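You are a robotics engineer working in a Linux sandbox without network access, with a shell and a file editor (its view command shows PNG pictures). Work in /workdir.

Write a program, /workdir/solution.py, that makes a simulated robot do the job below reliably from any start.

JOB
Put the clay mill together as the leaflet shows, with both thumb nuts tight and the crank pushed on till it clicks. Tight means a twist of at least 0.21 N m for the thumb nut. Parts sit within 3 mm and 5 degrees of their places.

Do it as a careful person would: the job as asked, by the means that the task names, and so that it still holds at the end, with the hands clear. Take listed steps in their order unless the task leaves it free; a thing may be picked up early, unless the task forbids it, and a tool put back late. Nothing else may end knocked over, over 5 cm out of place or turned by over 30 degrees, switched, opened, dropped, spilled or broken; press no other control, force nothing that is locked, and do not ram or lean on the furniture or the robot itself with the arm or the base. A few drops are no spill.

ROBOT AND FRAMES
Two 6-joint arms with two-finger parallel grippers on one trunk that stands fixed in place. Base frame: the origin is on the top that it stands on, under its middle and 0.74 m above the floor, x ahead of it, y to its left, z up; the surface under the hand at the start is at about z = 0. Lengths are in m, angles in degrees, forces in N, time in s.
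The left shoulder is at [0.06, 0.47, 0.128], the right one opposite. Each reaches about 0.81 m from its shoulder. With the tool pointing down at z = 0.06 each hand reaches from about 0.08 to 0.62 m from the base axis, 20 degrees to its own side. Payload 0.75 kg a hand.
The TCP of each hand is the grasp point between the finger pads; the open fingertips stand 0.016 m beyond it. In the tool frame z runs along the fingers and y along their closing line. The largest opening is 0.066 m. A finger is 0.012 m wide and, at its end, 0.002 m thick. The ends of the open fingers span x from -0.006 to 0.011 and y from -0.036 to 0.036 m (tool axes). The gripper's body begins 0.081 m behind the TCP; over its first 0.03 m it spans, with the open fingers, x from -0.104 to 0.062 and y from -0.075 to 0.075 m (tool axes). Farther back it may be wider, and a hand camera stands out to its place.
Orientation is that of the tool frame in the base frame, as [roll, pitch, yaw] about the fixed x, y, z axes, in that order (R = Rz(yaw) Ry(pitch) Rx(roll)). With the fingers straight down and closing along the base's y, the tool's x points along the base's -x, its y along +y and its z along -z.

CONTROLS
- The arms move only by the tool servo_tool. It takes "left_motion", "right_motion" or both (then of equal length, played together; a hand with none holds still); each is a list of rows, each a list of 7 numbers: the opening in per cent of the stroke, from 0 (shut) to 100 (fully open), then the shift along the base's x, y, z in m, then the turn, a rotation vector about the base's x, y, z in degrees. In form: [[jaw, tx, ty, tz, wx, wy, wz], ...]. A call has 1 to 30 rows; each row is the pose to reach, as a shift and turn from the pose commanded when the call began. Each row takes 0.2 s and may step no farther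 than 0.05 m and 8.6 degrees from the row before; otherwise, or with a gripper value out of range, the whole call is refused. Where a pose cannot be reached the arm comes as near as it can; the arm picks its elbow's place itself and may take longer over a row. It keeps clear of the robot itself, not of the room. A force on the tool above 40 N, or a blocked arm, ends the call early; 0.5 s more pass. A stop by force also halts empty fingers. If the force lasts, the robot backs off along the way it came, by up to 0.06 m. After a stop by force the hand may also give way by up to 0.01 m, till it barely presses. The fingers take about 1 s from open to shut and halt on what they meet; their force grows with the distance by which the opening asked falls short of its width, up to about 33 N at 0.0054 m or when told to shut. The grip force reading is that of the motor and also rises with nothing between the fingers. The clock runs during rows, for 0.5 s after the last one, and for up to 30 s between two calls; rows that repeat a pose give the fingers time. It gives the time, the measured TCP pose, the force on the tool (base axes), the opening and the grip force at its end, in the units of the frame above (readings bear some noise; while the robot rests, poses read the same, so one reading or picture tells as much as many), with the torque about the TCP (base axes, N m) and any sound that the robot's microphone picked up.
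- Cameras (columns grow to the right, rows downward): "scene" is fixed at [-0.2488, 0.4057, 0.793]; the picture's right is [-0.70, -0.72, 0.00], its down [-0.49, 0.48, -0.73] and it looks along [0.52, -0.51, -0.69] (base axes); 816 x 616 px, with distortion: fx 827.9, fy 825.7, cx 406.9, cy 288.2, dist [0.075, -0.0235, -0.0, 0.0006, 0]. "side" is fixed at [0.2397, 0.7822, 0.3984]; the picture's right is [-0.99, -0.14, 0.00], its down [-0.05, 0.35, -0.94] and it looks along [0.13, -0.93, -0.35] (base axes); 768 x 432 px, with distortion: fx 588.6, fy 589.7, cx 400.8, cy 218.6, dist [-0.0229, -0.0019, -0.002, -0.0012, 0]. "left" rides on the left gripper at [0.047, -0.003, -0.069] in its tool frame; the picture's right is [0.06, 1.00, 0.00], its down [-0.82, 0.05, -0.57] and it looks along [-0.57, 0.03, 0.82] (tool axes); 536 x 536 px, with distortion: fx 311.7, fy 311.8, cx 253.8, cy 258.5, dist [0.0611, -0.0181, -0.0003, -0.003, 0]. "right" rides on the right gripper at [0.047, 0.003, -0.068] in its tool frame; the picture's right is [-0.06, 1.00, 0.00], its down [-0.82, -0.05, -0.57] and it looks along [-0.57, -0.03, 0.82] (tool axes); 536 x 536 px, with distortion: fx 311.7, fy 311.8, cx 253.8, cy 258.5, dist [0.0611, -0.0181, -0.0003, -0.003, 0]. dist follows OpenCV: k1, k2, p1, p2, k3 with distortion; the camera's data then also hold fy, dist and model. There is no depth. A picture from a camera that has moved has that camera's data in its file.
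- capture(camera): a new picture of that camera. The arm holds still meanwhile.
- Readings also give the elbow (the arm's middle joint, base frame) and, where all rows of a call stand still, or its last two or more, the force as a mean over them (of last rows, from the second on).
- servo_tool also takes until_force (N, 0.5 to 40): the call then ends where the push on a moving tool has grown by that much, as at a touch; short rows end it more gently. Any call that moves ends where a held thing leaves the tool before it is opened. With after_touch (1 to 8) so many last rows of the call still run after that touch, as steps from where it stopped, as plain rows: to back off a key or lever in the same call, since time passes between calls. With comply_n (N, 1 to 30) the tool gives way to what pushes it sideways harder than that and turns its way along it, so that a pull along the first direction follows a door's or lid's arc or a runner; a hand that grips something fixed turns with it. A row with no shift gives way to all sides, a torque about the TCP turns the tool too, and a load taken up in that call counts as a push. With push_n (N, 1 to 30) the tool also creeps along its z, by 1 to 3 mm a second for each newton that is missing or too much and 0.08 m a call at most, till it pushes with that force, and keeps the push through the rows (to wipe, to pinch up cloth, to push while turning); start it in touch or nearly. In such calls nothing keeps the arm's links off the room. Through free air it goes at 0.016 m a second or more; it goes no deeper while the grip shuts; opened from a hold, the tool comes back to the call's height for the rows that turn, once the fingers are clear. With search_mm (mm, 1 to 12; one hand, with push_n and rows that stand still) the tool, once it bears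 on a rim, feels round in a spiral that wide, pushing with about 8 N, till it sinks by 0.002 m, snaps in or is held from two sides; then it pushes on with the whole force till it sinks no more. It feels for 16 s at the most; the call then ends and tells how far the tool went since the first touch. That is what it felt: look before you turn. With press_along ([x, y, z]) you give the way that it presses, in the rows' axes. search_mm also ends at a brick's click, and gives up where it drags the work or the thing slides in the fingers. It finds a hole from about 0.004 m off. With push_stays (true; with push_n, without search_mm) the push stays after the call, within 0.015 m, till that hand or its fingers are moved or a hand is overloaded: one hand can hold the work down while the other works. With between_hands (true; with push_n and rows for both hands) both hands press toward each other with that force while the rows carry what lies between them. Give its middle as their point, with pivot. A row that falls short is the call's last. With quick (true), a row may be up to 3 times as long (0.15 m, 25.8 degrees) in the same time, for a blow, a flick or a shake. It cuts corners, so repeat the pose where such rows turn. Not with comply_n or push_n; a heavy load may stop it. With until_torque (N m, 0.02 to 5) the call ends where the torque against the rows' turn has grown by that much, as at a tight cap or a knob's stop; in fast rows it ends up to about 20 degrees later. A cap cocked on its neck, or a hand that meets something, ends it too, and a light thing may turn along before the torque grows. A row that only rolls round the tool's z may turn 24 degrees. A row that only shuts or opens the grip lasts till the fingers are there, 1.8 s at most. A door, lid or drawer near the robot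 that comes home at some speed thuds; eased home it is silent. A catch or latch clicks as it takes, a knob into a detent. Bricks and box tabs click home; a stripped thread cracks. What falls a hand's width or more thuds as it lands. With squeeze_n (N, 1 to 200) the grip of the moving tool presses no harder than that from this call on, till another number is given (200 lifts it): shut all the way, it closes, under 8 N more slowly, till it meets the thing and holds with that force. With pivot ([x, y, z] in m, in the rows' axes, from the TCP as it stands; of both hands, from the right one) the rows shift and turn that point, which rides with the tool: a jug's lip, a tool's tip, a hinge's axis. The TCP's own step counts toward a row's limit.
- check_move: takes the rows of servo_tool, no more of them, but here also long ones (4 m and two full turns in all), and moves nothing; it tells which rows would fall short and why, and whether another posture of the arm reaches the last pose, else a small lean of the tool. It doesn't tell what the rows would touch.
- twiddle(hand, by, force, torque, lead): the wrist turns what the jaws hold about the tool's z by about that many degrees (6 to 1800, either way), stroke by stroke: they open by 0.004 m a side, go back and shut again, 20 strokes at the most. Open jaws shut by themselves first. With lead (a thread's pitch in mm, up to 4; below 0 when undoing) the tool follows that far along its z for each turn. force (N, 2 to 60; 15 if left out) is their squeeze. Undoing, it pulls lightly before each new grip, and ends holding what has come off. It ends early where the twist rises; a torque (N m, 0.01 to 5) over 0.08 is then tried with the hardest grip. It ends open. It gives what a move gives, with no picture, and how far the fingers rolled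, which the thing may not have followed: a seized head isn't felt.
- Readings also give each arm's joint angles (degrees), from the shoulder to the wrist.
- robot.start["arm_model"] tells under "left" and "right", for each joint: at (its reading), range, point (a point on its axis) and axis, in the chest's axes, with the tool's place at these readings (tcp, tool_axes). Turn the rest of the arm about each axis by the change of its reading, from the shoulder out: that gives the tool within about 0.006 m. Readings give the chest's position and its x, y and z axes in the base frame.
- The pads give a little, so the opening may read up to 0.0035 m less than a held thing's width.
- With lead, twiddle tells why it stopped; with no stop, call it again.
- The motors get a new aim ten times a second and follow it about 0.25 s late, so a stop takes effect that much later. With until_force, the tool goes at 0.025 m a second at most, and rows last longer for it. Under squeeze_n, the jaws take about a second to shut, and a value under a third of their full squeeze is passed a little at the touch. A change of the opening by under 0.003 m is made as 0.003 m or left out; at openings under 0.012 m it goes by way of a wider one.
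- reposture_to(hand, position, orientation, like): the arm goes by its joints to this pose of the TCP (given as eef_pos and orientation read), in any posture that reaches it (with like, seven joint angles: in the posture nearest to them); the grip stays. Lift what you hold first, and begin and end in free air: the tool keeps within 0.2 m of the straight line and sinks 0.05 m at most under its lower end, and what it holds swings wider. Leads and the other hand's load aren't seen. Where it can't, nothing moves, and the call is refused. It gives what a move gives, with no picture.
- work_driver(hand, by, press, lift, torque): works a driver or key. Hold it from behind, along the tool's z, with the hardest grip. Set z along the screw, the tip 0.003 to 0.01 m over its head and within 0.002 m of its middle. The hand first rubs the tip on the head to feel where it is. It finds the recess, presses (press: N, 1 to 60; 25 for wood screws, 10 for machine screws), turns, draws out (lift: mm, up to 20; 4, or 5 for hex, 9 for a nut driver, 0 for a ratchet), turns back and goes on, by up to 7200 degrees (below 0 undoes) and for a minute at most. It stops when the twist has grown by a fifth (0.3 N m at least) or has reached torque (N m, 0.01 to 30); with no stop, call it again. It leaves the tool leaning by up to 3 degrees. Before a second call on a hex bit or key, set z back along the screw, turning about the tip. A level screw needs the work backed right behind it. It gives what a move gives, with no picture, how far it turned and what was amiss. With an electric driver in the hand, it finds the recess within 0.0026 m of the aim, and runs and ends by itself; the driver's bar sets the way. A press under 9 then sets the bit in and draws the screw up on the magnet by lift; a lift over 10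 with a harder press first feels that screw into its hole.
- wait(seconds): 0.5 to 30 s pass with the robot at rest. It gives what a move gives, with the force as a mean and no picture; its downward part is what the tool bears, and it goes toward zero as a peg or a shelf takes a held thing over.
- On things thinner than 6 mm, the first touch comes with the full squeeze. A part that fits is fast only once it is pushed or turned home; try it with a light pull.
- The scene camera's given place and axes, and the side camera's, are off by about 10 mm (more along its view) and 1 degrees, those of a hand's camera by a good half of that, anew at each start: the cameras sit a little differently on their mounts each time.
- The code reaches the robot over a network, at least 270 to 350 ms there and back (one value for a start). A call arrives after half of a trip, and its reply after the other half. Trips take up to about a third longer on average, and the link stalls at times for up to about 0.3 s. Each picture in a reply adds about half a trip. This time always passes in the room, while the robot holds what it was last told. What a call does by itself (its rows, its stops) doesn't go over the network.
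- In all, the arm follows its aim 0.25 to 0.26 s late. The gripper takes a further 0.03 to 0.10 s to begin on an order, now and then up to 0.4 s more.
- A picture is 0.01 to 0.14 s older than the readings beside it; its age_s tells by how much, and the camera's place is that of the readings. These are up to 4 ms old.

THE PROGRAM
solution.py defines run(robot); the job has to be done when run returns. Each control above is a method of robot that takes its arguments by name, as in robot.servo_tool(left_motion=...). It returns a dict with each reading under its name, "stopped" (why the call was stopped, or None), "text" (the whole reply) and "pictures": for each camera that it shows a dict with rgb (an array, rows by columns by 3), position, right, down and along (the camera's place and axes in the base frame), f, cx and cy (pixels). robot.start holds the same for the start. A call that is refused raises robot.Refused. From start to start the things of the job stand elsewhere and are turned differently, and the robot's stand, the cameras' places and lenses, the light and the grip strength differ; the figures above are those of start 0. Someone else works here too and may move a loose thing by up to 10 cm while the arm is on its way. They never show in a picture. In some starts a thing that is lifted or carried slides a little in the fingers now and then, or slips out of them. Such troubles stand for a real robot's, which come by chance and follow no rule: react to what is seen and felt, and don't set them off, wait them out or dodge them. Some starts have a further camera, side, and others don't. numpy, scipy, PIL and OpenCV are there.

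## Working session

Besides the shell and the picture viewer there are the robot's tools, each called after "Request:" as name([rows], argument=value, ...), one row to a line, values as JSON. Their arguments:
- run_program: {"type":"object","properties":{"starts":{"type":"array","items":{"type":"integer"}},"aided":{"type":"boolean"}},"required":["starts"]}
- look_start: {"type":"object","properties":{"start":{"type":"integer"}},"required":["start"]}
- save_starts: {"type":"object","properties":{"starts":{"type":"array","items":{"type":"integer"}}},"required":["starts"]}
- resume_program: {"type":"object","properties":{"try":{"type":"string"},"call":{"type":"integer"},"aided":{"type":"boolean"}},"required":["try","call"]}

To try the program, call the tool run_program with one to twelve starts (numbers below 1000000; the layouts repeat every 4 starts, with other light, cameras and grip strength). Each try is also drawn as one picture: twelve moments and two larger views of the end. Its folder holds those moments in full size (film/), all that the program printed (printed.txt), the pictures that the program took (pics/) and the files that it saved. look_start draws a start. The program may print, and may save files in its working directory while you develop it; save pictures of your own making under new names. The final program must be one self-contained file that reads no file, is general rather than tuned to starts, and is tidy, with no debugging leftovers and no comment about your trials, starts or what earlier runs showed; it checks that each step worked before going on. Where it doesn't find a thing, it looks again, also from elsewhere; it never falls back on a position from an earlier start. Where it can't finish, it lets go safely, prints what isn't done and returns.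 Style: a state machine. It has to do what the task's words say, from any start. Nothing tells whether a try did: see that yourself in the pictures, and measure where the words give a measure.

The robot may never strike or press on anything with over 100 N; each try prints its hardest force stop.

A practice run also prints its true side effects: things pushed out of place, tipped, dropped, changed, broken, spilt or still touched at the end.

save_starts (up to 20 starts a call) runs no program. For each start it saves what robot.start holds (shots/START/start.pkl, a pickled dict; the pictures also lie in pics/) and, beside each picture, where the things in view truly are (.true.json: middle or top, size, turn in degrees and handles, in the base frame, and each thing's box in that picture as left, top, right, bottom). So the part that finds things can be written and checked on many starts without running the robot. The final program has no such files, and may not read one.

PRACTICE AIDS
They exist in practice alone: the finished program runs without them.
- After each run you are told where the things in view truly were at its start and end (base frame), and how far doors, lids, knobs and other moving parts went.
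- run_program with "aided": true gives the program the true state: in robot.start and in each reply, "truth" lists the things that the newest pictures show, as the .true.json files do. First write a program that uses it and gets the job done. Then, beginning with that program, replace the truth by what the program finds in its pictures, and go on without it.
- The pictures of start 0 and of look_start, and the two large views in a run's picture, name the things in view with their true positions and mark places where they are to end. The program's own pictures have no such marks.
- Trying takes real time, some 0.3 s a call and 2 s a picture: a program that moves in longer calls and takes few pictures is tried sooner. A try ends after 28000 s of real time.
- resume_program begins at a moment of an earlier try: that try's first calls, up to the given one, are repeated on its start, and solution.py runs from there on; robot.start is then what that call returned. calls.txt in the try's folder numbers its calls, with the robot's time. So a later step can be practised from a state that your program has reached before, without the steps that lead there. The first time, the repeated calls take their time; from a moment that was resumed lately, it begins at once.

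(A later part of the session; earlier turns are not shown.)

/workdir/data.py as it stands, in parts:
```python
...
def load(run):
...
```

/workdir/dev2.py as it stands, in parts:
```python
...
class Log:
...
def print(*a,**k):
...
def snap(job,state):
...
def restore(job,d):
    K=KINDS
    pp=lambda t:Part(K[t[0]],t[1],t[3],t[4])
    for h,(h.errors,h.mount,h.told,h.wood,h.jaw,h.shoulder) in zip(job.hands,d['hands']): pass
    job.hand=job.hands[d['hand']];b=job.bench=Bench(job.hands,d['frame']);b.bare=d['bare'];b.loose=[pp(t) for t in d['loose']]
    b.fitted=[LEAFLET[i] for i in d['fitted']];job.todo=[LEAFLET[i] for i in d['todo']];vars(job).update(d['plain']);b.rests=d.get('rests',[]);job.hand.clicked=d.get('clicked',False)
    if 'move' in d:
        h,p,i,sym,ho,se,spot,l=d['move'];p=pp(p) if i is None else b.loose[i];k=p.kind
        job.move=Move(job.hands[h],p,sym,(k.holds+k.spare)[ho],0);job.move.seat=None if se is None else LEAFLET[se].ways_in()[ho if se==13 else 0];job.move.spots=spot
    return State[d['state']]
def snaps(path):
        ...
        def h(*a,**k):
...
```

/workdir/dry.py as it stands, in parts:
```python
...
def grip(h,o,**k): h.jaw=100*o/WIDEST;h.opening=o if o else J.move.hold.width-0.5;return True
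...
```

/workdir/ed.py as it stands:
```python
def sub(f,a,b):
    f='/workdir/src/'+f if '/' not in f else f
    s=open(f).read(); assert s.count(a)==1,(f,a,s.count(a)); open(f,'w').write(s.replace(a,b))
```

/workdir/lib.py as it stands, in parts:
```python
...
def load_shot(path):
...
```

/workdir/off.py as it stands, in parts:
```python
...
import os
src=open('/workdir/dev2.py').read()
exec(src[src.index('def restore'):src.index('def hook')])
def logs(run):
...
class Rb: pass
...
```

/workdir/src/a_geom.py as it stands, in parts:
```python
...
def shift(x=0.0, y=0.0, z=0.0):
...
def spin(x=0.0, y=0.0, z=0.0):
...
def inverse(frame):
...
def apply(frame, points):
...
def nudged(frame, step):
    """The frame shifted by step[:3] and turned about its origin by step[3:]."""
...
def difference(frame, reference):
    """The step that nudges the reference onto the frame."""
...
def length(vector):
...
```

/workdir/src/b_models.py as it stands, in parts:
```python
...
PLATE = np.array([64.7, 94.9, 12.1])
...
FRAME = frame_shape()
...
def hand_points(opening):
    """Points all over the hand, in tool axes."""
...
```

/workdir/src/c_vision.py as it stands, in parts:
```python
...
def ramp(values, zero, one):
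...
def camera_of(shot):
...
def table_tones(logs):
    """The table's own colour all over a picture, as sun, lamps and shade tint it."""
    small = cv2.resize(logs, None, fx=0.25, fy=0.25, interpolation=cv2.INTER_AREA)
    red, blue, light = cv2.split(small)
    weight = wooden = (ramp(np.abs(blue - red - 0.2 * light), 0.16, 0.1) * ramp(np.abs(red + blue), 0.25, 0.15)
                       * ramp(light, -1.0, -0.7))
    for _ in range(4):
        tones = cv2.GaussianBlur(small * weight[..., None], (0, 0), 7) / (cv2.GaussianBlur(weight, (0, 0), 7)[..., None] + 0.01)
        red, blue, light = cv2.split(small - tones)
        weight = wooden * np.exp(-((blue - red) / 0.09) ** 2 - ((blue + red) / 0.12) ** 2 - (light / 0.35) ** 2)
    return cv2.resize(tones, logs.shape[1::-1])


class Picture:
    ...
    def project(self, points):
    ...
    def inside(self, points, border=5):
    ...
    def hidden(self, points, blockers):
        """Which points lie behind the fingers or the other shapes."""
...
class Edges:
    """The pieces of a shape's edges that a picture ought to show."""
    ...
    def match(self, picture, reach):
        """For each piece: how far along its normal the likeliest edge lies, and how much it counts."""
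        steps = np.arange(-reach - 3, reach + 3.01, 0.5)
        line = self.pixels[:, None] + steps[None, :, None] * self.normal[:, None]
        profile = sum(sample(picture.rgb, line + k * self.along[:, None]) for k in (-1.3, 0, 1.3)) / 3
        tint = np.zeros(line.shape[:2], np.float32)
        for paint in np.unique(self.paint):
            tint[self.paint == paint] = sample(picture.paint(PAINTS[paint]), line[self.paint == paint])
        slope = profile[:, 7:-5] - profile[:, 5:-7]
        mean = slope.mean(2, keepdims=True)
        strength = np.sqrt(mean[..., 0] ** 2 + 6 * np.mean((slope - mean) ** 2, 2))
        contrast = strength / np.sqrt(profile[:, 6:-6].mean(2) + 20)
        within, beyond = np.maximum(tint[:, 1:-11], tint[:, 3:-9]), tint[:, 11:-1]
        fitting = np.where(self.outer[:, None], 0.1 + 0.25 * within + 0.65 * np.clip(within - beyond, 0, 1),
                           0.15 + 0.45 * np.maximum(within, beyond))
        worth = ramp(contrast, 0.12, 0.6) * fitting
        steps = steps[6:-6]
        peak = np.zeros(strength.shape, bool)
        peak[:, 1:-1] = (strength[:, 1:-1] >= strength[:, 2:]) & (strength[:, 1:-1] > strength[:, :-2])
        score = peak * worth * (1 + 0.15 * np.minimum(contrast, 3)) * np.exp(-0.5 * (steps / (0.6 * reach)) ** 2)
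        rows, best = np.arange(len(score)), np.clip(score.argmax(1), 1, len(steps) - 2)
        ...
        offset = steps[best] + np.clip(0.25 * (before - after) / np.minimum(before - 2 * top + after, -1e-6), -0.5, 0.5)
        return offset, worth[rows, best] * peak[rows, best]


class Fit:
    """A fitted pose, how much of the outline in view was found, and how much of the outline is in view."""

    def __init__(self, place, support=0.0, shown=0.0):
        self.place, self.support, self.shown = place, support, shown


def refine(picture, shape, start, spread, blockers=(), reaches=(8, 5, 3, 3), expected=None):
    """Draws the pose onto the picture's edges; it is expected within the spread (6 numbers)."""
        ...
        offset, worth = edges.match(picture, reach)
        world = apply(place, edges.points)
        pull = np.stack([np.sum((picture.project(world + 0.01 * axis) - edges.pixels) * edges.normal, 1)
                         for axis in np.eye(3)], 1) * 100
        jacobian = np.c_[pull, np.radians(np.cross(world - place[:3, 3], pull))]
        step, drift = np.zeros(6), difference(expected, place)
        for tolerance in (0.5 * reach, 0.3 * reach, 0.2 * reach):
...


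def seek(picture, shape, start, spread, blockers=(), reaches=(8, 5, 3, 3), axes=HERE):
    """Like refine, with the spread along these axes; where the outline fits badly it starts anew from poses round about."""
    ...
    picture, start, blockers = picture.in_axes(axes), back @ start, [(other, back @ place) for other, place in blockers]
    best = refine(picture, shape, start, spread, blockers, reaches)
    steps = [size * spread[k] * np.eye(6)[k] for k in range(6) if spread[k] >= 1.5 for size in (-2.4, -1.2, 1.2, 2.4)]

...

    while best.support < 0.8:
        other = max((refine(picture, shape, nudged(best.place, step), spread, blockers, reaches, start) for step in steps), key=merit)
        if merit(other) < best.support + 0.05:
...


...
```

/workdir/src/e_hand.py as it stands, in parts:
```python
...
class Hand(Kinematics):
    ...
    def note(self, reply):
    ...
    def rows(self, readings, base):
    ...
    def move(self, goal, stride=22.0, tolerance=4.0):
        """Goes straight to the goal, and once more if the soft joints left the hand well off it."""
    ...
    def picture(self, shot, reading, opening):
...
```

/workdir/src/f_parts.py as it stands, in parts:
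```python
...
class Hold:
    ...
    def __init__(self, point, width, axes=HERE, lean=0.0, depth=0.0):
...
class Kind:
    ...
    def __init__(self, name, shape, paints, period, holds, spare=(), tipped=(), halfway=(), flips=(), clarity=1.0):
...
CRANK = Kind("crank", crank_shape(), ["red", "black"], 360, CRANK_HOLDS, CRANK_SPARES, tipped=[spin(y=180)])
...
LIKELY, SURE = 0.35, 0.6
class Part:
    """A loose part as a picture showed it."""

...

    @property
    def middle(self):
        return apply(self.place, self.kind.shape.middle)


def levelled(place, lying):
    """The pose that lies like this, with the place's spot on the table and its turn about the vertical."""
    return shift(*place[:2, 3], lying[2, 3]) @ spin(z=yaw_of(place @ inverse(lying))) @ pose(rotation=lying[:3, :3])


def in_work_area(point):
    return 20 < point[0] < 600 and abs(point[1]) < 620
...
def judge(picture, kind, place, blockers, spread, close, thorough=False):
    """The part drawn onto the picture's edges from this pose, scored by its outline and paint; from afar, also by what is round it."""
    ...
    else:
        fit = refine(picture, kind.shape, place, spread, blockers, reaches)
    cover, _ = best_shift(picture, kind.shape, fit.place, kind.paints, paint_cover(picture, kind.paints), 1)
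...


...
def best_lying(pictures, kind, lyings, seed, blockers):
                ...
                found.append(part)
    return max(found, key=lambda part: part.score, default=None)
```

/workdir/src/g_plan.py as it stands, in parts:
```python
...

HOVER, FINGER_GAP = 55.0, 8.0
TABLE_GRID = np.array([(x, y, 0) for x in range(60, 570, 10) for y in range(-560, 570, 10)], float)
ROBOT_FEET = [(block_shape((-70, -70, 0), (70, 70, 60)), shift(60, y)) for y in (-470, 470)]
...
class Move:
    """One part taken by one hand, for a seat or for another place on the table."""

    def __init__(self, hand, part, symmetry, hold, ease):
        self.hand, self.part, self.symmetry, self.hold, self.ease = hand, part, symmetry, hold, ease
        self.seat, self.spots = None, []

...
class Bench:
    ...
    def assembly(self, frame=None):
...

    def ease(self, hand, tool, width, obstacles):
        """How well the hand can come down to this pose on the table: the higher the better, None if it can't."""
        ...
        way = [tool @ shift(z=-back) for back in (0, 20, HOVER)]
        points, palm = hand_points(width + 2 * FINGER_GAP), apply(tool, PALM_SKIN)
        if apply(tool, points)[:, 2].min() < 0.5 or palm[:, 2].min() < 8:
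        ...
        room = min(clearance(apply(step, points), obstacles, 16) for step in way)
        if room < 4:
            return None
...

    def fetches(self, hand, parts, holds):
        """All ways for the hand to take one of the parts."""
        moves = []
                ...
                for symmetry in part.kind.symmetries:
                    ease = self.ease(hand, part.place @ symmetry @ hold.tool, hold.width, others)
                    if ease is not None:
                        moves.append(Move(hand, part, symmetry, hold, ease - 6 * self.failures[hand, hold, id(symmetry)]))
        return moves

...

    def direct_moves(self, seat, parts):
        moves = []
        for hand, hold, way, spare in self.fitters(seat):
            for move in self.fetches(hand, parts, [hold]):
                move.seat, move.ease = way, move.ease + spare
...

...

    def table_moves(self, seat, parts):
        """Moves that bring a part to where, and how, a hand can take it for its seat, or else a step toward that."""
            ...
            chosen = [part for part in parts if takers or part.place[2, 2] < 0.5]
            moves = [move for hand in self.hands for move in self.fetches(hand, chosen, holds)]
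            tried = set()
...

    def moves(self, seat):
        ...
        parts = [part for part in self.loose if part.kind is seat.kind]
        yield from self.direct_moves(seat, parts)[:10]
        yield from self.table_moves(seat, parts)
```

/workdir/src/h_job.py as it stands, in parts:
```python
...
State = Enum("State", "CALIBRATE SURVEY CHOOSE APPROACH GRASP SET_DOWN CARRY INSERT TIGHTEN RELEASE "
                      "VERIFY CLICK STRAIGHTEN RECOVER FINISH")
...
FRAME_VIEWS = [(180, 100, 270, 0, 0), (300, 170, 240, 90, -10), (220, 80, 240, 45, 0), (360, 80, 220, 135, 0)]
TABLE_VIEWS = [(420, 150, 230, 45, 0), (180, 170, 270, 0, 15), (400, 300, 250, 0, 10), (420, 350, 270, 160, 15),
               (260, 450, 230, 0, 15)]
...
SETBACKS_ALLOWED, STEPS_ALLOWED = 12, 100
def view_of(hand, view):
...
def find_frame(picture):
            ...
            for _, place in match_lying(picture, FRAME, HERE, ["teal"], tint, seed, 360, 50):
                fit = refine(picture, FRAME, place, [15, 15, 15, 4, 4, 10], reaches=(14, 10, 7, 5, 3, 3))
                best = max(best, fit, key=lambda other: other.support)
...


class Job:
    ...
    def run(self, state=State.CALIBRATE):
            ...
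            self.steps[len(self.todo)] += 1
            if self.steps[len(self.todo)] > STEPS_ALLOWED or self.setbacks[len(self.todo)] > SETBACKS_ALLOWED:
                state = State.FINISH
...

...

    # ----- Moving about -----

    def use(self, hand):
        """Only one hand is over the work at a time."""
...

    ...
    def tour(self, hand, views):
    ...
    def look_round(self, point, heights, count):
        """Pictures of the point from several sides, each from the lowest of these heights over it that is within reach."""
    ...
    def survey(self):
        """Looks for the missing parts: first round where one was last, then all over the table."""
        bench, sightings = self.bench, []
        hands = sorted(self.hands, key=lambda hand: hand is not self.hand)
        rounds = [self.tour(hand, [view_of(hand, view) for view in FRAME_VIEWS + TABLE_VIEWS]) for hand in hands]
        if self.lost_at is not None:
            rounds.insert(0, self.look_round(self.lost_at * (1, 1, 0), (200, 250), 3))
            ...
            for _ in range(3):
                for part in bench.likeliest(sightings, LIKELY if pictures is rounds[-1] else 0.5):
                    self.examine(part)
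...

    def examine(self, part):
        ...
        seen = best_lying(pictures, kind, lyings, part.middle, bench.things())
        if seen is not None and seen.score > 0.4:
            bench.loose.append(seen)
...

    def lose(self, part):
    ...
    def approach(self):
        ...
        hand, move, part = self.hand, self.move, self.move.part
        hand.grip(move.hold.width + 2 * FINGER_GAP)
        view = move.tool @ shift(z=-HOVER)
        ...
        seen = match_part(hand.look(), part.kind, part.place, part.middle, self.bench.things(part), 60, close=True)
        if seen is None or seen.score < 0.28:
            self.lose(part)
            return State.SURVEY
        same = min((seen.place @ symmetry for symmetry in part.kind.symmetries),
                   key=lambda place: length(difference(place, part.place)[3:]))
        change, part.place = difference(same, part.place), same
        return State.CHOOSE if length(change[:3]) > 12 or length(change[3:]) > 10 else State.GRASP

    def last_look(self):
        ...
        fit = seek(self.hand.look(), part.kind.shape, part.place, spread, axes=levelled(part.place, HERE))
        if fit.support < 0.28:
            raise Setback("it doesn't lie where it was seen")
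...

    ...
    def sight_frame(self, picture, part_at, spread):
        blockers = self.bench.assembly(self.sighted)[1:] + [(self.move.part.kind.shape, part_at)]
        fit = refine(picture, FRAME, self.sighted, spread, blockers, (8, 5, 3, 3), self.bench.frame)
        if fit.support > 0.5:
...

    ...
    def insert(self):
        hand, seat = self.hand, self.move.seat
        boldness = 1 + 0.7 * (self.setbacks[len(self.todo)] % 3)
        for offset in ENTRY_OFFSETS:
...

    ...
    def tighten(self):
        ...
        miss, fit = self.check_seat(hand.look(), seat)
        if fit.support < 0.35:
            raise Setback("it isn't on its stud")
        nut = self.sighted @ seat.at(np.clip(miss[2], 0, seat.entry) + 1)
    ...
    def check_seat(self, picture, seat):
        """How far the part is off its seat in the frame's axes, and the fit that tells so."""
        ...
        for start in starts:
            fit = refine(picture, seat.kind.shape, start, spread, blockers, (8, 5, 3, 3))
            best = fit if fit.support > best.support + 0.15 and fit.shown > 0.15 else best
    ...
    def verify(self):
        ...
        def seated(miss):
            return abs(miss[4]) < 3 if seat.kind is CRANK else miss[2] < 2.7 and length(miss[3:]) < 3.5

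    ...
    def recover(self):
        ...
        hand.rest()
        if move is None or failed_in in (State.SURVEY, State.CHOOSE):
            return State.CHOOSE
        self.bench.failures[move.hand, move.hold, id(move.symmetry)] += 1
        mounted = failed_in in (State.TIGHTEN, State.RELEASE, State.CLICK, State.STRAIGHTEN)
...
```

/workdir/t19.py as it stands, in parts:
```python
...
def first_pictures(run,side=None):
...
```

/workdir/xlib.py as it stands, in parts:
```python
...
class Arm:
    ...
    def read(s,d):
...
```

View /workdir/v/a.png

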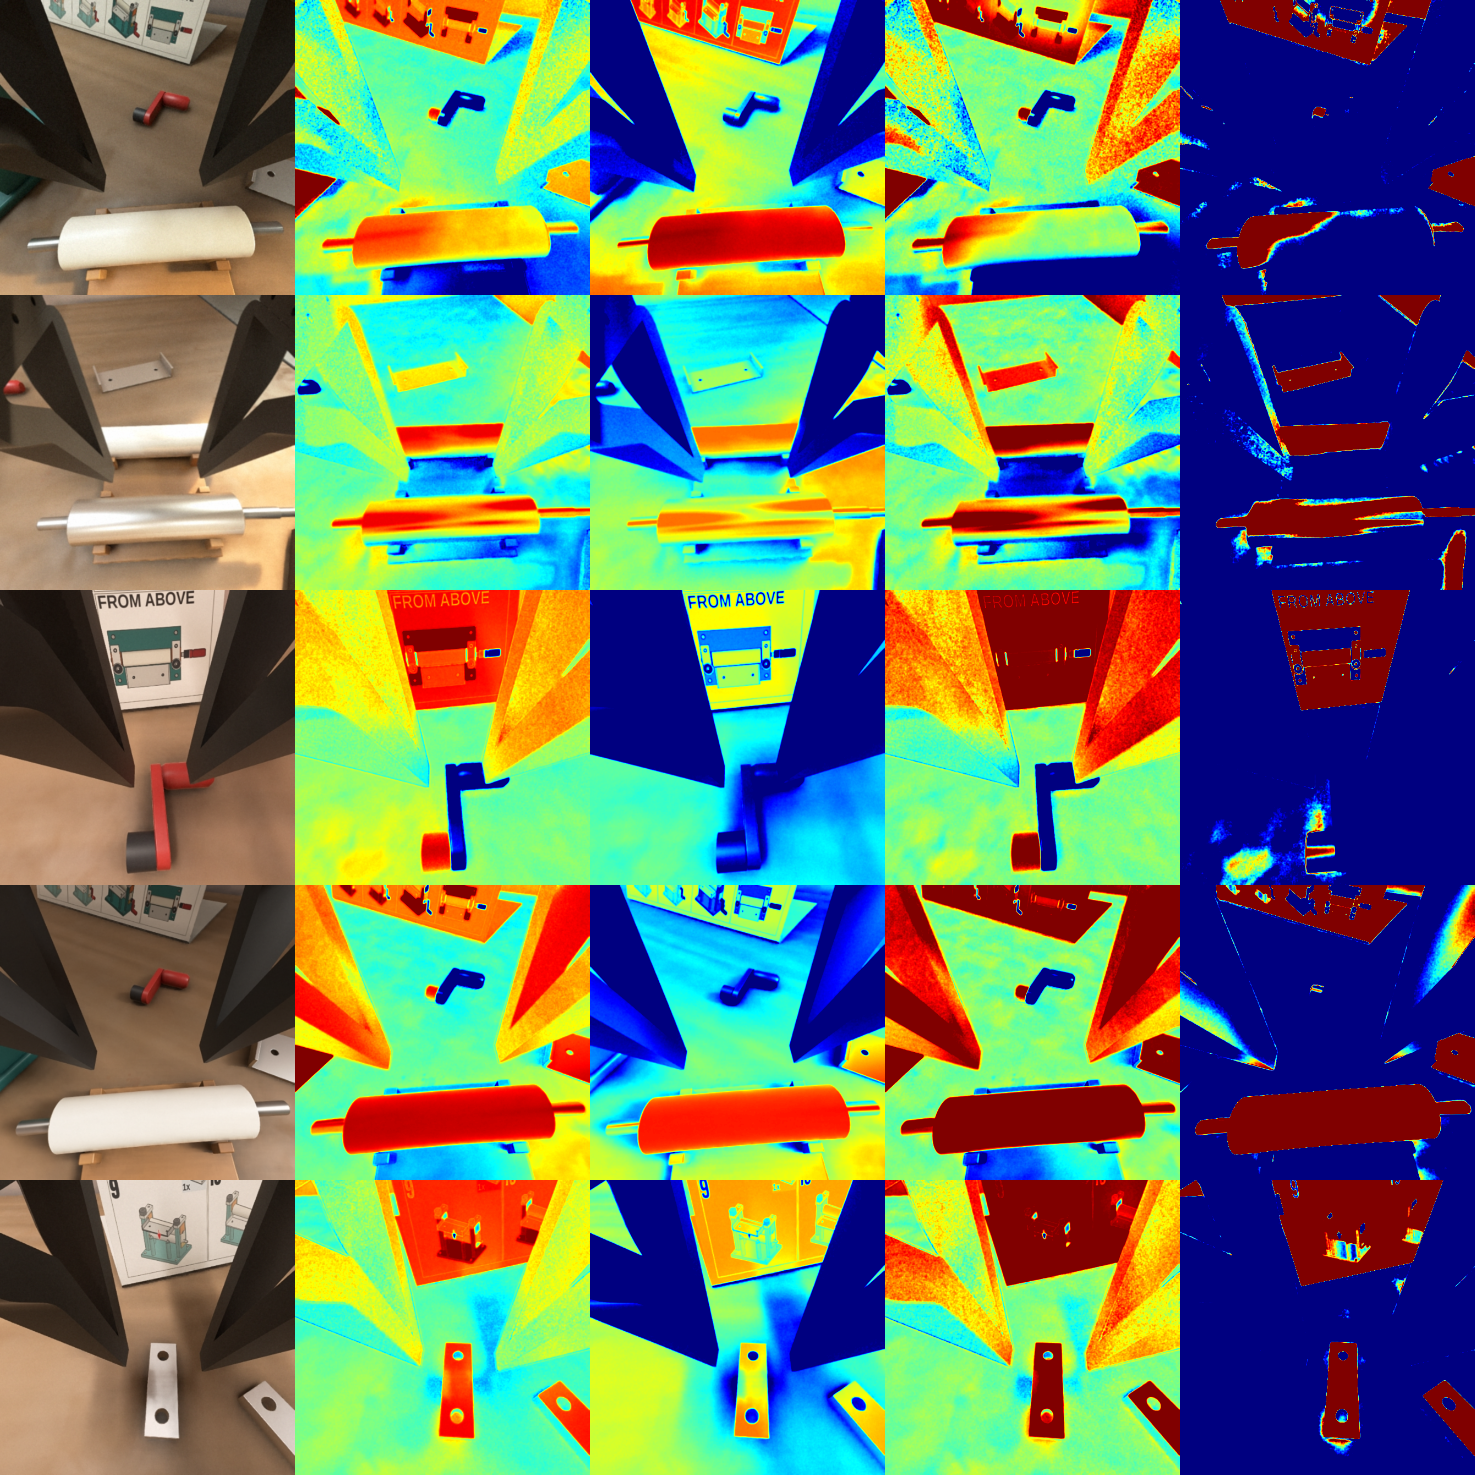

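```bash
cd /workdir; python - <<'E'
from ed import sub
sub('c_vision.py','''                       * ramp(light, -1.0, -0.7))''','''                       * ramp(light, -1.0, -0.7) * ramp(light + 2 * np.maximum(blue - red, 0), 0.85, 0.7))''')
E
export OPENBLAS_NUM_THREADS=1; (python b5.py 0 fn & python b5.py 1 fn; wait); python b6.py | cut -c1-150
```

```text
missing []
feed guide      far score [0.92 0.92 0.95 0.98] d [0.9  3.15] bad []
crank           far score [0.83 0.84 0.88 0.92] d [1.03 2.61] bad []
top roller      far score [0.79 0.81 0.87 0.93] d [0.98 2.51] bad []
top bearing     far score [0.91 0.95 0.97 0.98] d [1.3  2.38] bad []
thumb nut       far score [0.77 0.89 0.92 0.95] d [1.59 3.38] bad []
middle bearing  far score [0.75 0.82 0.91 0.98] d [0.89 2.04] bad []
bridge bar      far score [0.74 0.87 0.91 0.99] d [1.15 8.27] bad [('start104', 0.87, 9, 0), ('start124', 0.87, 10, 0), ('start128', 0.87, 9, 0), ('st
brass bearing   far score [0.78 0.82 0.87 0.93] d [1.02 1.51] bad []
drive roller    far score [0.36 0.51 0.88 1.14] d [1.32 2.99] bad []
hover bridge bar      24 [0.68 0.74 0.85 0.96] err [-0.11  0.04] [0.97 0.95] bad [('111', '173', 0.83, array([ 4., -1.]), 1)]
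hover top bearing     24 [0.54 0.65 0.88 0.95] err [ 0.03 -0.24] [1.32 0.67] bad []
hover middle bearing  20 [0.74 0.77 0.9  0.99] err [-0.09 -0.46] [0.81 0.99] bad []
hover thumb nut       24 [0.   0.53 0.7  0.9 ] err [-0.01 -0.13] [0.94 0.99] bad [('111', '160', 0, array([99, 99]), 0)]
hover feed guide      12 [0.7  0.73 0.78 0.84] err [-0.55  0.54] [1.65 0.61] bad []
hover drive roller    12 [0.25 0.36 0.64 0.87] err [0.52 0.29] [1.96 0.76] bad []
hover top roller      12 [0.69 0.77 0.81 0.87] err [ 0.79 -0.56] [1.06 0.27] bad []
hover crank           12 [0.38 0.42 0.54 0.75] err [-1.01  0.22] [1.15 0.38] bad []
hover brass bearing   16 [0.53 0.74 0.76 0.8 ] err [-0.02 -0.7 ] [1.08 1.64] bad []
near  bridge bar      24 [0.77 0.82 0.86 0.94] err [-0.07 -0.03] [1.01 1.03] bad [('111', '176', 0.85, array([ 5., -1.]), 1)]
near  top bearing     24 [0.72 0.79 0.87 0.96] err [ 0.06 -0.31] [1.4  0.82] bad []
near  middle bearing  20 [0.   0.82 0.94 0.98] err [-0.01 -0.53] [0.89 1.1 ] bad []
near  thumb nut       23 [0.49 0.64 0.79 0.87] err [-0.01 -0.21] [0.92 0.95] bad []
near  feed guide      12 [0.87 0.88 0.91 0.95] err [-0.65  0.77] [1.63 0.64] bad []
near  drive roller    12 [0.17 0.29 0.41 0.65] err [0.18 0.18] [1.59 0.67] bad [('124', '173', 0.53, array([-5.,  2.]), 0)]
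near  top roller      12 [0.76 0.79 0.91 0.98] err [ 0.94 -0.55] [1.05 0.27] bad []
near  crank           12 [0.79 0.79 0.84 0.92] err [-1.04  0.38] [1.1  0.38] bad []
near  brass bearing   16 [0.63 0.73 0.75 0.8 ] err [-0.07 -0.68] [1.23 1.81] bad []
```

```bash
cd /workdir; cp -r src bak/src_020; python - <<'E'
from ed import sub
f='c_vision.py'
s=open('src/'+f).read()
a=s.index('def refine(');b=s.index('def seek(')
s=s[:a]+'''def refine(pictures, shape, start, spread, blockers=(), reaches=(8, 5, 3, 3), expected=None):
    """Draws the pose onto the pictures' edges; it is expected within the spread (6 numbers)."""
    place, expected = start, start if expected is None else expected
    prior = np.diag(1 / np.array(spread, float) ** 2)
    for reach in reaches:
        views = [(picture, Edges(picture, shape, place, blockers)) for picture in pictures]
        views = [(picture, edges) for picture, edges in views if len(edges.points) >= 8]
        if not views:
            return Fit(start)
        offset, worth = np.hstack([edges.match(picture, reach) for picture, edges in views])
        jacobian = np.vstack([edges.jacobian(picture, place, place[:3, 3]) for picture, edges in views])
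        step, drift = np.zeros(6), difference(expected, place)
        for tolerance in (0.5 * reach, 0.3 * reach, 0.2 * reach):
            weight = worth / (1 + ((offset - jacobian @ step) / tolerance) ** 2) ** 2
            information = jacobian.T @ (jacobian * weight[:, None])
            step = np.linalg.solve(information + prior, jacobian.T @ (weight * offset) + prior @ drift)
        place = nudged(place, step)
    found = np.minimum(worth / 0.6, 1) * ramp(np.abs(offset - jacobian @ step), 1.6, 0.7)
    share = np.where(np.hstack([edges.outer for _, edges in views]), 1.0, 0.3)
    return Fit(place, float(found @ share / share.sum()), max(len(edges.points) / edges.possible for _, edges in views))


'''+s[b:]
open('src/'+f,'w').write(s)
sub(f,'''        return offset, worth[rows, best] * peak[rows, best]
''','''        return offset, worth[rows, best] * peak[rows, best]

    def jacobian(self, picture, place, pivot):
        """How far each piece moves along its normal as the shape shifts, and turns about the pivot."""
        world = apply(place, self.points)
        pull = np.stack([np.sum((picture.project(world + 0.01 * axis) - self.pixels) * self.normal, 1)
                         for axis in np.eye(3)], 1) * 100
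        return np.c_[pull, np.radians(np.cross(world - pivot, pull))]
''')
sub(f,'best = refine(picture, shape','best = refine([picture], shape')
sub(f,'other = max((refine(picture, shape','other = max((refine([picture], shape')
f='d_arm.py'
sub(f,'''                world = apply(place, edges.points)
                pull = np.stack([np.sum((picture.project(world - 0.01 * axis) - edges.pixels) * edges.normal, 1)
                                 for axis in np.eye(3)], 1) * 100
                rows.append(np.c_[pull, np.radians(np.cross(world - mount[:3, 3], pull))])
''','''                rows.append(-edges.jacobian(picture, place, mount[:3, 3]))
''')
f='f_parts.py'
sub(f,'fit = refine(picture, kind.shape, place, spread, blockers, reaches)','fit = refine([picture], kind.shape, place, spread, blockers, reaches)')
sub(f,'''    return max(found, key=lambda part: part.score, default=None)
''','''    best = max(found, key=lambda part: part.score, default=None)
    return best and propped_up(pictures, best, blockers)


def propped_up(pictures, part, blockers):
    """The part as it leans on something, if that fits the pictures clearly better than lying flat."""
    kind = part.kind
    flat = refine(pictures, kind.shape, part.place, [2, 2, 0.7, 0.4, 0.4, 2], blockers)
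    if flat.support > 0.75 * kind.clarity:
        return part
    tilts = [(0, 0)] + [(size * np.cos(way), size * np.sin(way)) for size in (8, 20) for way in np.arange(8) * np.pi / 4]
    starts = [shift(*part.middle) @ spin(*tilt) @ shift(*-part.middle) @ part.place for tilt in tilts]
    starts = [shift(z=max(0, -apply(start, kind.shape.corners)[:, 2].min())) @ start for start in starts]
    fits = [refine(pictures, kind.shape, start, [8, 8, 6, 8, 8, 8], blockers, (18, 12, 8, 5, 3, 3)) for start in starts]
    fits = [fit for fit in fits if -2.5 < apply(fit.place, kind.shape.corners)[:, 2].min() < PLATE[2] + 2.5]
    best = max(fits, key=lambda fit: fit.support, default=flat)
    if best.support < flat.support + 0.12:
        return part
    score = np.mean([judge(picture, kind, best.place, blockers, 1.5, True).score for picture in pictures])
    return Part(kind, best.place, score, part.eye) if score > part.score else part
''')
f='h_job.py'
sub(f,'refine(picture, FRAME, place,','refine([picture], FRAME, place,')
sub(f,'refine(picture, FRAME, self.sighted','refine([picture], FRAME, self.sighted')
sub(f,'refine(picture, seat.kind.shape','refine([picture], seat.kind.shape')

f='g_plan.py'
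sub(f,'HOVER, FINGER_GAP = 55.0, 8.0','HOVER, FINGER_GAP, TIGHT_GAP = 55.0, 8.0, 4.0')
sub(f,'''    def __init__(self, hand, part, symmetry, hold, ease):
        self.hand, self.part, self.symmetry, self.hold, self.ease = hand, part, symmetry, hold, ease
''','''    def __init__(self, hand, part, symmetry, hold, gap, ease):
        self.hand, self.part, self.symmetry, self.hold, self.gap, self.ease = hand, part, symmetry, hold, gap, ease
''')
sub(f,'def ease(self, hand, tool, width, obstacles):','def ease(self, hand, tool, width, obstacles, gap=FINGER_GAP):')
sub(f,'hand_points(width + 2 * FINGER_GAP)','hand_points(width + 2 * gap)')
sub(f,'if room < 4:','if room < gap / 2:')
sub(f,'''    def fetches(self, hand, parts, holds):
        """All ways for the hand to take one of the parts."""''','''    def fetches(self, hand, parts, holds, gap):
        """All ways for the hand to take one of the parts, with this gap between it and each open finger."""''')
sub(f,'hold.tool, hold.width, others)','hold.tool, hold.width, others, gap)')
sub(f,'Move(hand, part, symmetry, hold, ease - 6','Move(hand, part, symmetry, hold, gap, ease - 6')
sub(f,'def direct_moves(self, seat, parts):','def direct_moves(self, seat, parts, gap):')
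sub(f,'self.fetches(hand, parts, [hold])','self.fetches(hand, parts, [hold], gap)')
sub(f,'def table_moves(self, seat, parts):','def table_moves(self, seat, parts, gap):')
sub(f,'self.fetches(hand, chosen, holds)','self.fetches(hand, chosen, holds, gap)')
sub(f,'''        yield from self.direct_moves(seat, parts)[:10]
        yield from self.table_moves(seat, parts)''','''        for gap in (FINGER_GAP, TIGHT_GAP):
            yield from self.direct_moves(seat, parts, gap)[:10]
            yield from self.table_moves(seat, parts, gap)''')
f='h_job.py'
sub(f,'hand.grip(move.hold.width + 2 * FINGER_GAP)','hand.grip(move.hold.width + 2 * move.gap)')
sub('/workdir/dev2.py','(k.holds+k.spare)[ho],0)','(k.holds+k.spare)[ho],FINGER_GAP,0)')
E
cat > t28.py <<'E'
from ds import *
ims=[]
for run in ('020_start20','020_start110'):
    J,tr,P=first_pictures(run);B=J.bench.assembly()+ROBOT_FEET;cnt=np.zeros((2,len(TABLE_GRID)))
    for p in P:
        G=TABLE_GRID+(0,0,15);ok=np.ones(len(G),bool)
        for d in ((25,0,0),(-25,0,0),(0,25,0),(0,-25,0)): ok&=p.inside(G+d)&~p.hidden(G+d,B)
        cnt[int('left' in p.name)]+=ok&(np.linalg.norm(G-p.camera[:3,3],axis=1)<480)
    c=cnt.sum(0).reshape(51,113)
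    for row in c[::-2]: print(''.join('%d'%min(9,v) if v else '.' for v in row[::-1]))
    print()
E
OPENBLAS_NUM_THREADS=1 python t28.py
```

```text
...........112222222222222234444444333233332222222222332223222222222221123334444444344444333333333211111111111111
.........11122222222222333334444444443344333322222332344333443222222223434444444444434444444443332222211111111111
.......1111112222223333333334444444443444333333334444444333344444222233343334444444433444444444433322111111111111
........111111133333333333344444444444443334456665534444433344444445322223333444444433344444444333332222111111111
..........1222223333333333345555556555544456655555676677786556765556654433333344554433344444443333322222222221111
.......1111222222333333444444466666544334556776666678878897765667777765543344456444444445444443332222222222222222
....1111111122222333444444455555665563355566777876777768678767788876655455334434334444444554444432222222233322222
...22222111111233444444444555555554556566677777666998654667788877776666676232322244444444444444432333333333222222
...12222222222233344444444445555555656666777777676778876677897778666667763433223344444444334444433332233332222332
...11222222222233334444444444555556767667777778889777777667898877887677654553443344444443333444444222223343333322
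11..1122222212333333444444444455567777778898998999888778877899977678866653544443344444433333344443333333322233221
111122233211122233333344444444446677777788887888778977776655679986656665553.3333344444333333334443333333222221111
.111222122222222233333344444444557766666789999898776776643..336777776556321.1122233332222222222332222222222211...
..111111122222111222222233333333346677779999999977666643......4566666555.......233332222222222233222222222211....
....1111111111111222222223333444456666779999999888764443......2455555544.......234433223333223333322222222111111.
.....111111111111233322222333444554567778999999998655565........1266432........2333333334333233333222222211111111
......1111111111122333333333444455555466688888885566666664....232..4..211....233323333332222222222111111111111111
.......11111111112111222222223344444445557888786444566666665532.3433322..2223333322333322222222222111111111111111
.................111112222222333444444455668876668766665556764566543322222333343333333222222333322111111111111111
.............11111111112223333333444444455776777676667887777655554444444234333333333222222222221111....1111111111
..............1112222222333333333344444444654445666665677777766664333443233333333333222222222221111..............
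.................2222222233333333333443333445555546665455655434444433322111112222222222222222211.................
...................222222223333333211122233444443454455565443444443331111111111112222222222221...................
...................2222222222211111111112222223344344554344434333322222111111111111111111111.....................
...................11111111111111111111111222222211...........11111111...1111111111111111111.....................
...................1111111111111111111111111121111.............1111..............................................

............22222222222233444444444443233422222222332223333322222222222223212444444433444433333333333211111111111
.........11112222223333333444444444443344433222333343334444433222222222222333344444443344444444333333222111111111
..........1111233333333334444444444433333223433444433344444444443322222222233334444444344444444444442222211111111
..........1222223333333333344444555444433444556544433345555554556665433233334444544444334444444444433333221111111
.....111111122222333333333444555554454344455666555445778889877566666555444444554455544433444444444333322222222211
.1111111111112222333334444444445654454345556666667546888777888666666665555433344565444444454444444334222222222322
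22222111111111233334444444444554445644555566666666667777666768766567677656543334445554444445554444443222333333222
12222222222221133333444444444454444444576677666566665457767876456666667777665334445544444444554444443333333332222
.1222222222222233333344444444444545444466677667666644456888777666567667877644334554444444444444444444443333323333
12233222211123333333334444444444456555455765578766555666888776666667889975444555544444444444334444444333344333333
12223322222212333333333444444444456666467778877765566679998886567667799776556655444444444443334444433333333333332
12211222222222233333333344444444455666665666667655666566756665455455667887666664444444444433333444333333332222322
1111112222222112222222222233333344445557898866323.223345555665431..3356877655553333333333222222233222222222221111
.111111111111112222222222223333444456676777765..1....3444445642.1....7777766765443333333233322222322222222221111.
..11111111111122223333332222344444445666777766..1....2335654332.1....77777665554436544333332223223322222222111111
....111111111122222333333333345433443445666766..2.....4553355...1..1.66666444443333443444422223333322222221111111
..............11111122222222223333333344566666643...232..43.2221...4556655444433333443333222222222211111111111111
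..............111111112222222233333333345545566644433.13455311332445544555444433333344442222222233211111111111111
............11222221111222233333333333335555445556554566766743335543445555444333333334332333333332211111111111111
.............1222222222233333333333333334555534664567777767566555455434445443333333333333333333322211111111111111
.............12222222222233333333333333333554444445566555664444342334443343222222222222222222222111..............
.................2222222222222222222221222344444444335556644433444333333332232222222222222222221.................
...................222222222222221111122222222334443344566433233333333332221111122222222222222...................
...................222222211111111111111222222222233224432222233333332222111111111111112222221...................
...................1111111111111111.......111111111...........222111111..........................................
.............................................11111.............111111............................................
```

```bash
cd /workdir; cat > t29.py <<'E'
from off import *
import collections
res=collections.defaultdict(list)
for s in (21,22,23,24,25,26,27):
    run='017_start%d'%s;L=logs(run);S=snaps('runs/%s/snap.pkl'%run);st=pickle.load(open('shots/0/start.pkl','rb'))
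    for d in S:
        if d['state']=='VERIFY':
            r=Rb();r.start=st;J=Job(r);d=dict(d);d.pop('move');restore(J,d);n=d['n'];h=J.hand
            if not L[n+1][3]: continue
            h.note([l[2] for l in L[:n+1] if 'left_eef_pos' in l[2]][-1]);shot=load_shot('runs/%s/pics/%s'%(run,L[n+1][3]));h.read=camera_of(shot)@inverse(h.told);p=h.picture(shot,h.read,h.opening)
            class M: pass
            for k,seat in enumerate(J.todo[:4]):
                if k and (seat.kind in(CRANK,) or seat.kind is J.todo[0].kind): continue
                J.move=M();J.move.part=M();J.move.part.kind=J.todo[0].kind
                if k==1: J.bench.fitted.append(J.todo[0])
                m,f=J.check_seat(p,seat)
                if k==0 or f.shown>.15: res[seat.kind.name,k>0].append(f.support)
for k in sorted(res): print(k,len(res[k]),np.percentile(res[k],[0,10,50,90,100]))
E
OPENBLAS_NUM_THREADS=1 python t29.py
```

```text
('brass bearing', False) 14 [0.69 0.72 0.74 0.88 0.94]
('bridge bar', False) 14 [0.8  0.85 0.93 0.96 0.96]
('crank', False) 11 [0.18 0.59 0.77 0.87 0.92]
('drive roller', False) 7 [0.7  0.71 0.85 0.92 0.93]
('feed guide', False) 7 [0.   0.42 0.82 0.86 0.89]
('feed guide', True) 5 [0.15 0.15 0.18 0.21 0.22]
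('middle bearing', False) 14 [0.74 0.76 0.81 0.87 0.91]
('middle bearing', True) 5 [0.18 0.18 0.21 0.24 0.26]
('thumb nut', False) 14 [0.76 0.83 0.87 0.89 0.9 ]
('thumb nut', True) 8 [0.15 0.16 0.17 0.19 0.2 ]
('top bearing', False) 14 [0.93 0.94 0.96 0.99 0.99]
('top roller', False) 7 [0.74 0.74 0.79 0.93 0.95]
('top roller', True) 19 [0.2  0.23 0.26 0.39 0.41]
```

```bash
cd /workdir; python - <<'E'
from ed import sub
f='h_job.py'
sub(f,'''    # ----- Moving about -----
''','''    @property
    def retries(self):
        return self.setbacks[len(self.todo)]

    @property
    def lenience(self):
        """With each setback at a seat, a picture has to show a part less clearly to be believed."""
        return 0.82 ** min(self.retries, 4)

    # ----- Moving about -----
''')
sub(f,'or self.setbacks[len(self.todo)] > SETBACKS_ALLOWED','or self.retries > SETBACKS_ALLOWED')
sub(f,'0.7 * (self.setbacks[len(self.todo)] % 3)','0.7 * (self.retries % 3)')
sub(f,'''        """Looks for the missing parts: first round where one was last, then all over the table."""
        bench, sightings = self.bench, []
        hands = sorted(self.hands, key=lambda hand: hand is not self.hand)
        rounds = [self.tour(hand, [view_of(hand, view) for view in FRAME_VIEWS + TABLE_VIEWS]) for hand in hands]
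''','''        """Looks for the missing parts: first round where one was last, then all over the table, each time a little differently."""
        bench, sightings = self.bench, []
        hands = sorted(self.hands, key=lambda hand: hand is not self.hand)
        twist = spin(z=(0, 0, 40, -40, 70)[self.retries % 5])
        rounds = [self.tour(hand, [view_of(hand, view) @ twist for view in FRAME_VIEWS + TABLE_VIEWS]) for hand in hands]
        rounds += [self.look_round(apply(bench.frame, (x, 0, 0)), (150, 200, 250), 3) for x in (80, -80)]
''')
sub(f,'LIKELY if pictures is rounds[-1] else 0.5):','self.lenience * (LIKELY if pictures in rounds[-3:] else 0.5)):')
sub(f,'if seen is not None and seen.score > 0.4:','if seen is not None and seen.score > 0.4 * self.lenience:')
sub(f,'''        if seen is None or seen.score < 0.28:
            self.lose(part)
            return State.SURVEY
        same = min((seen.place @ symmetry for symmetry in part.kind.symmetries),
                   key=lambda place: length(difference(place, part.place)[3:]))
        change, part.place = difference(same, part.place), same
        return State.CHOOSE if length(change[:3]) > 12 or length(change[3:]) > 10 else State.GRASP
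''','''        if seen is not None:
            same = min((seen.place @ symmetry for symmetry in part.kind.symmetries),
                       key=lambda place: length(difference(place, part.place)[3:]))
            change = difference(same, part.place)
            stayed = length(change[:3]) < 12 and length(change[3:]) < 10
            if seen.score > self.lenience * (0.2 if stayed else 0.3):
                part.place = same
                return State.GRASP if stayed else State.CHOOSE
        self.lose(part)
        return State.SURVEY
''')
sub(f,'if fit.support < 0.28:','if fit.support < 0.28 * part.kind.clarity * self.lenience:')
sub(f,'''        if fit.support < 0.35:
            self.lost_at''','''        if fit.support < 0.33 + 0.12 * self.lenience:
            self.lost_at''')
sub(f,'''        if move is None or failed_in in (State.SURVEY, State.CHOOSE):
            return State.CHOOSE
''','''        if failed_in is State.SURVEY and move and move.seat and move.seat not in self.bench.fitted:
            self.use(move.hand)
            return State.VERIFY
        if move is None or failed_in in (State.SURVEY, State.CHOOSE):
            return State.CHOOSE
''')
E
grep -n "sighted" src/h_job.py | head -50; cat dry.py | head -60
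```

```text
44:        self.sighted = None     # the frame's pose as the working hand's camera saw it last
335:        blockers = self.bench.assembly(self.sighted)[1:] + [(self.move.part.kind.shape, part_at)]
336:        fit = refine([picture], FRAME, self.sighted, spread, blockers, (8, 5, 3, 3), self.bench.frame)
338:            self.sighted = fit.place
343:        return self.sighted @ place @ inverse(self.held)
347:        self.sighted, self.tight, hand.clicked = self.bench.frame, False, False
394:        return self.sighted @ aside @ seat.place
406:            hold, out, self.idle = self.held, self.sighted[:3, :3] @ seat.out, hand.force
441:        return self.distance(self.sighted @ seat.place, self.sighted[:3, :3] @ seat.out) < 0.4 * seat.entry + 2 * (seat.kind is CRANK)
452:        self.unload(self.sighted[:3, :3] @ seat.out, self.idle)
491:        home = self.sighted @ seat.place
502:        nut = self.sighted @ seat.at(np.clip(miss[2], 0, seat.entry) + 1)
523:            tool = self.sighted @ Hold(point, 0, spin(z=90), -lean, depth).tool
524:            before = shift(*(self.sighted[:3, :3] @ (0, -45, 45))) @ tool
532:        out = self.sighted[:3, :3] @ seat.out
565:        tools = [shift(*(self.sighted[:3, :3] @ (point - arc[0]))) @ tool for point in arc]
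576:        self.sight_frame(picture, self.sighted @ seat.place, LOOSE_FRAME)
577:        picture, blockers = picture.in_axes(self.sighted), self.bench.assembly(HERE)
601:            middle = apply(self.sighted @ seat.place, seat.kind.shape.middle)
605:            self.lost_at = apply(self.sighted @ seat.place, (0, 0, 0))
614:            place = self.sighted @ seat.at(max(miss[2], self.nearest_allowed(inverse(hold.tool))))
629:            home, out = self.sighted @ seat.place @ self.move.hold.tool, self.sighted[:3, :3] @ seat.out
632:            hand.glide([shift(*(self.sighted[:3, :3] @ (seat.gate - (seat.entry + 10) * seat.out))) @ hand.tool], 8)
from lib import *
import t7
from t7 import bench_for
G=t7.__dict__
def play(h,tools,**o):
    for t in tools:
        if not h.reaches(t,-8): h.reply=dict(stopped='dry reach %s'%h.joints(t));return False
    h.read=h.reading(tools[-1]);return True
def grip(h,o,**k): h.jaw=100*o/WIDEST;h.opening=o if o else J.move.hold.width-0.5;return True
Hand.play=play;Hand.grip=grip;Hand.rest=lambda h,*a:None;Hand.look=lambda h:None;Hand.can_follow=lambda h,w:True
import lib;lib.match_part=lambda p,k,l,s,b,r,close:Part(k,l,1,s);Job.last_look=lambda j:True;Job.check_hold=lambda j,p:None;Job.sight=lambda j:None
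def feed(j,home,out,idle,goal,*a):
    d=j.distance(home,out);g=max(goal-0.1,0);j.hand.play([shift(*((g-d)*out))@j.hand.tool]);return g
Job.feed=feed;Job.start_thread=lambda j:True;
def tighten(j): j.tight=True;return State.RELEASE
Job.tighten=tighten
click=Job.click
def click_(j): j.hand.clicked=True;click(j);return j.straighten()
Job.click=click_
Job.check_seat=lambda j,p,s:(np.zeros(6),Fit(HERE,support=1,shown=1));Job.survey=lambda j:(print('   lost',j.todo[0].name),State.FINISH)[1]
ch=Job.choose
def choose(j):
    o=ch(j)
    if o is State.APPROACH: j.count+=1;j.txt.append('%s%s%s'%(j.move.hand.side[0],'*' if j.move.hold not in j.move.part.kind.holds else '',j.move.spots[0][:2,3].astype(int).tolist() if j.move.spots else ''))
    return o
Job.choose=choose
def shuffle(B,rng):
    parts=B.loose;B.loose=[];B.frame=shift(*rng.uniform(-12,12,2))@B.frame@spin(z=rng.uniform(-6,6));B.bare[:]=True
    for p in sorted(parts,key=lambda p:p.kind not in LARGE):
        for i in range(200):
            T=shift(*rng.uniform(-1,1,2)*(30 if p.kind.holds is ROLLER_HOLDS else 70))@p.place@spin(z=rng.uniform(-30,30))
            if 100<T[0,3]<520 and clearance(apply(T,p.kind.skin),B.obstacles(),30)>24: break
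        else: T=p.place
        p.place=T;B.loose.append(p)
for a in sys.argv[1:]:
    run,_,seed=a.partition(':');t=time.time()
    J,B=bench_for('runs/008_start'+run);J.count=0;J.txt=[]
    if seed: shuffle(B,np.random.default_rng(int(seed)))
    for h in J.hands: h.read=h.reading(view_of(h,PARKED));h.force=np.zeros(3)
    J.run(State.CHOOSE);print(a,J.count,'%.0fs'%(time.time()-t),' '.join(J.txt) if not seed else '')
```

```bash
cd /workdir; python - <<'E'
from ed import sub
f='h_job.py'
sub(f,'failed_in is State.SURVEY and move and move.seat and move.seat not in self.bench.fitted:','failed_in is State.SURVEY and move and move.carried and move.seat not in self.bench.fitted:')
sub(f,'self.sighted, self.tight, hand.clicked = self.bench.frame, False, False','self.sighted, self.tight, hand.clicked, self.move.carried = self.bench.frame, False, False, True')
sub(f,'else miss[2] < 2.7 and length','else -5 < miss[2] < 2.7 and length')
sub('g_plan.py','self.seat, self.spots = None, []','self.seat, self.spots, self.carried = None, [], False')
E
export OPENBLAS_NUM_THREADS=1; python dry.py 0 2 9 3 0:1 2:2 3:3 2>&1 | tail -20
```

```text
The clay mill is put together.
0 22 30s r r*[120, -120] r r l[140, -40] r r*[120, -160] r r l[140, -40] r l[140, -40] r r l*[140, -40] r l[140, -20] r l*[140, 20] r r r
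The clay mill is put together.
2 19 24s l[140, 40] r l r l[140, -40] r l r l[140, -40] r l l[140, 40] r l l[140, 0] r l r r
The clay mill is put together.
9 20 27s l[140, 0] r l*[120, 160] l r l[140, -20] r l r l[140, -20] r l l[140, 40] r l l[140, 40] r l r r
The clay mill is put together.
3 18 22s r l r l[140, -40] r l r l[140, -40] r l l[140, 40] r l l[140, -20] r l r r
Setback at middle bearing (left), in CHOOSE: no hand can take it
   lost middle bearing (left)
Not done: middle bearing (left), top roller, top bearing (right), top bearing (left), bridge bar (right), bridge bar (left), thumb nut (right), thumb nut (left), feed guide, crank
0:1 6 7s 
The clay mill is put together.
2:2 19 24s 
The clay mill is put together.
3:3 18 25s 
```

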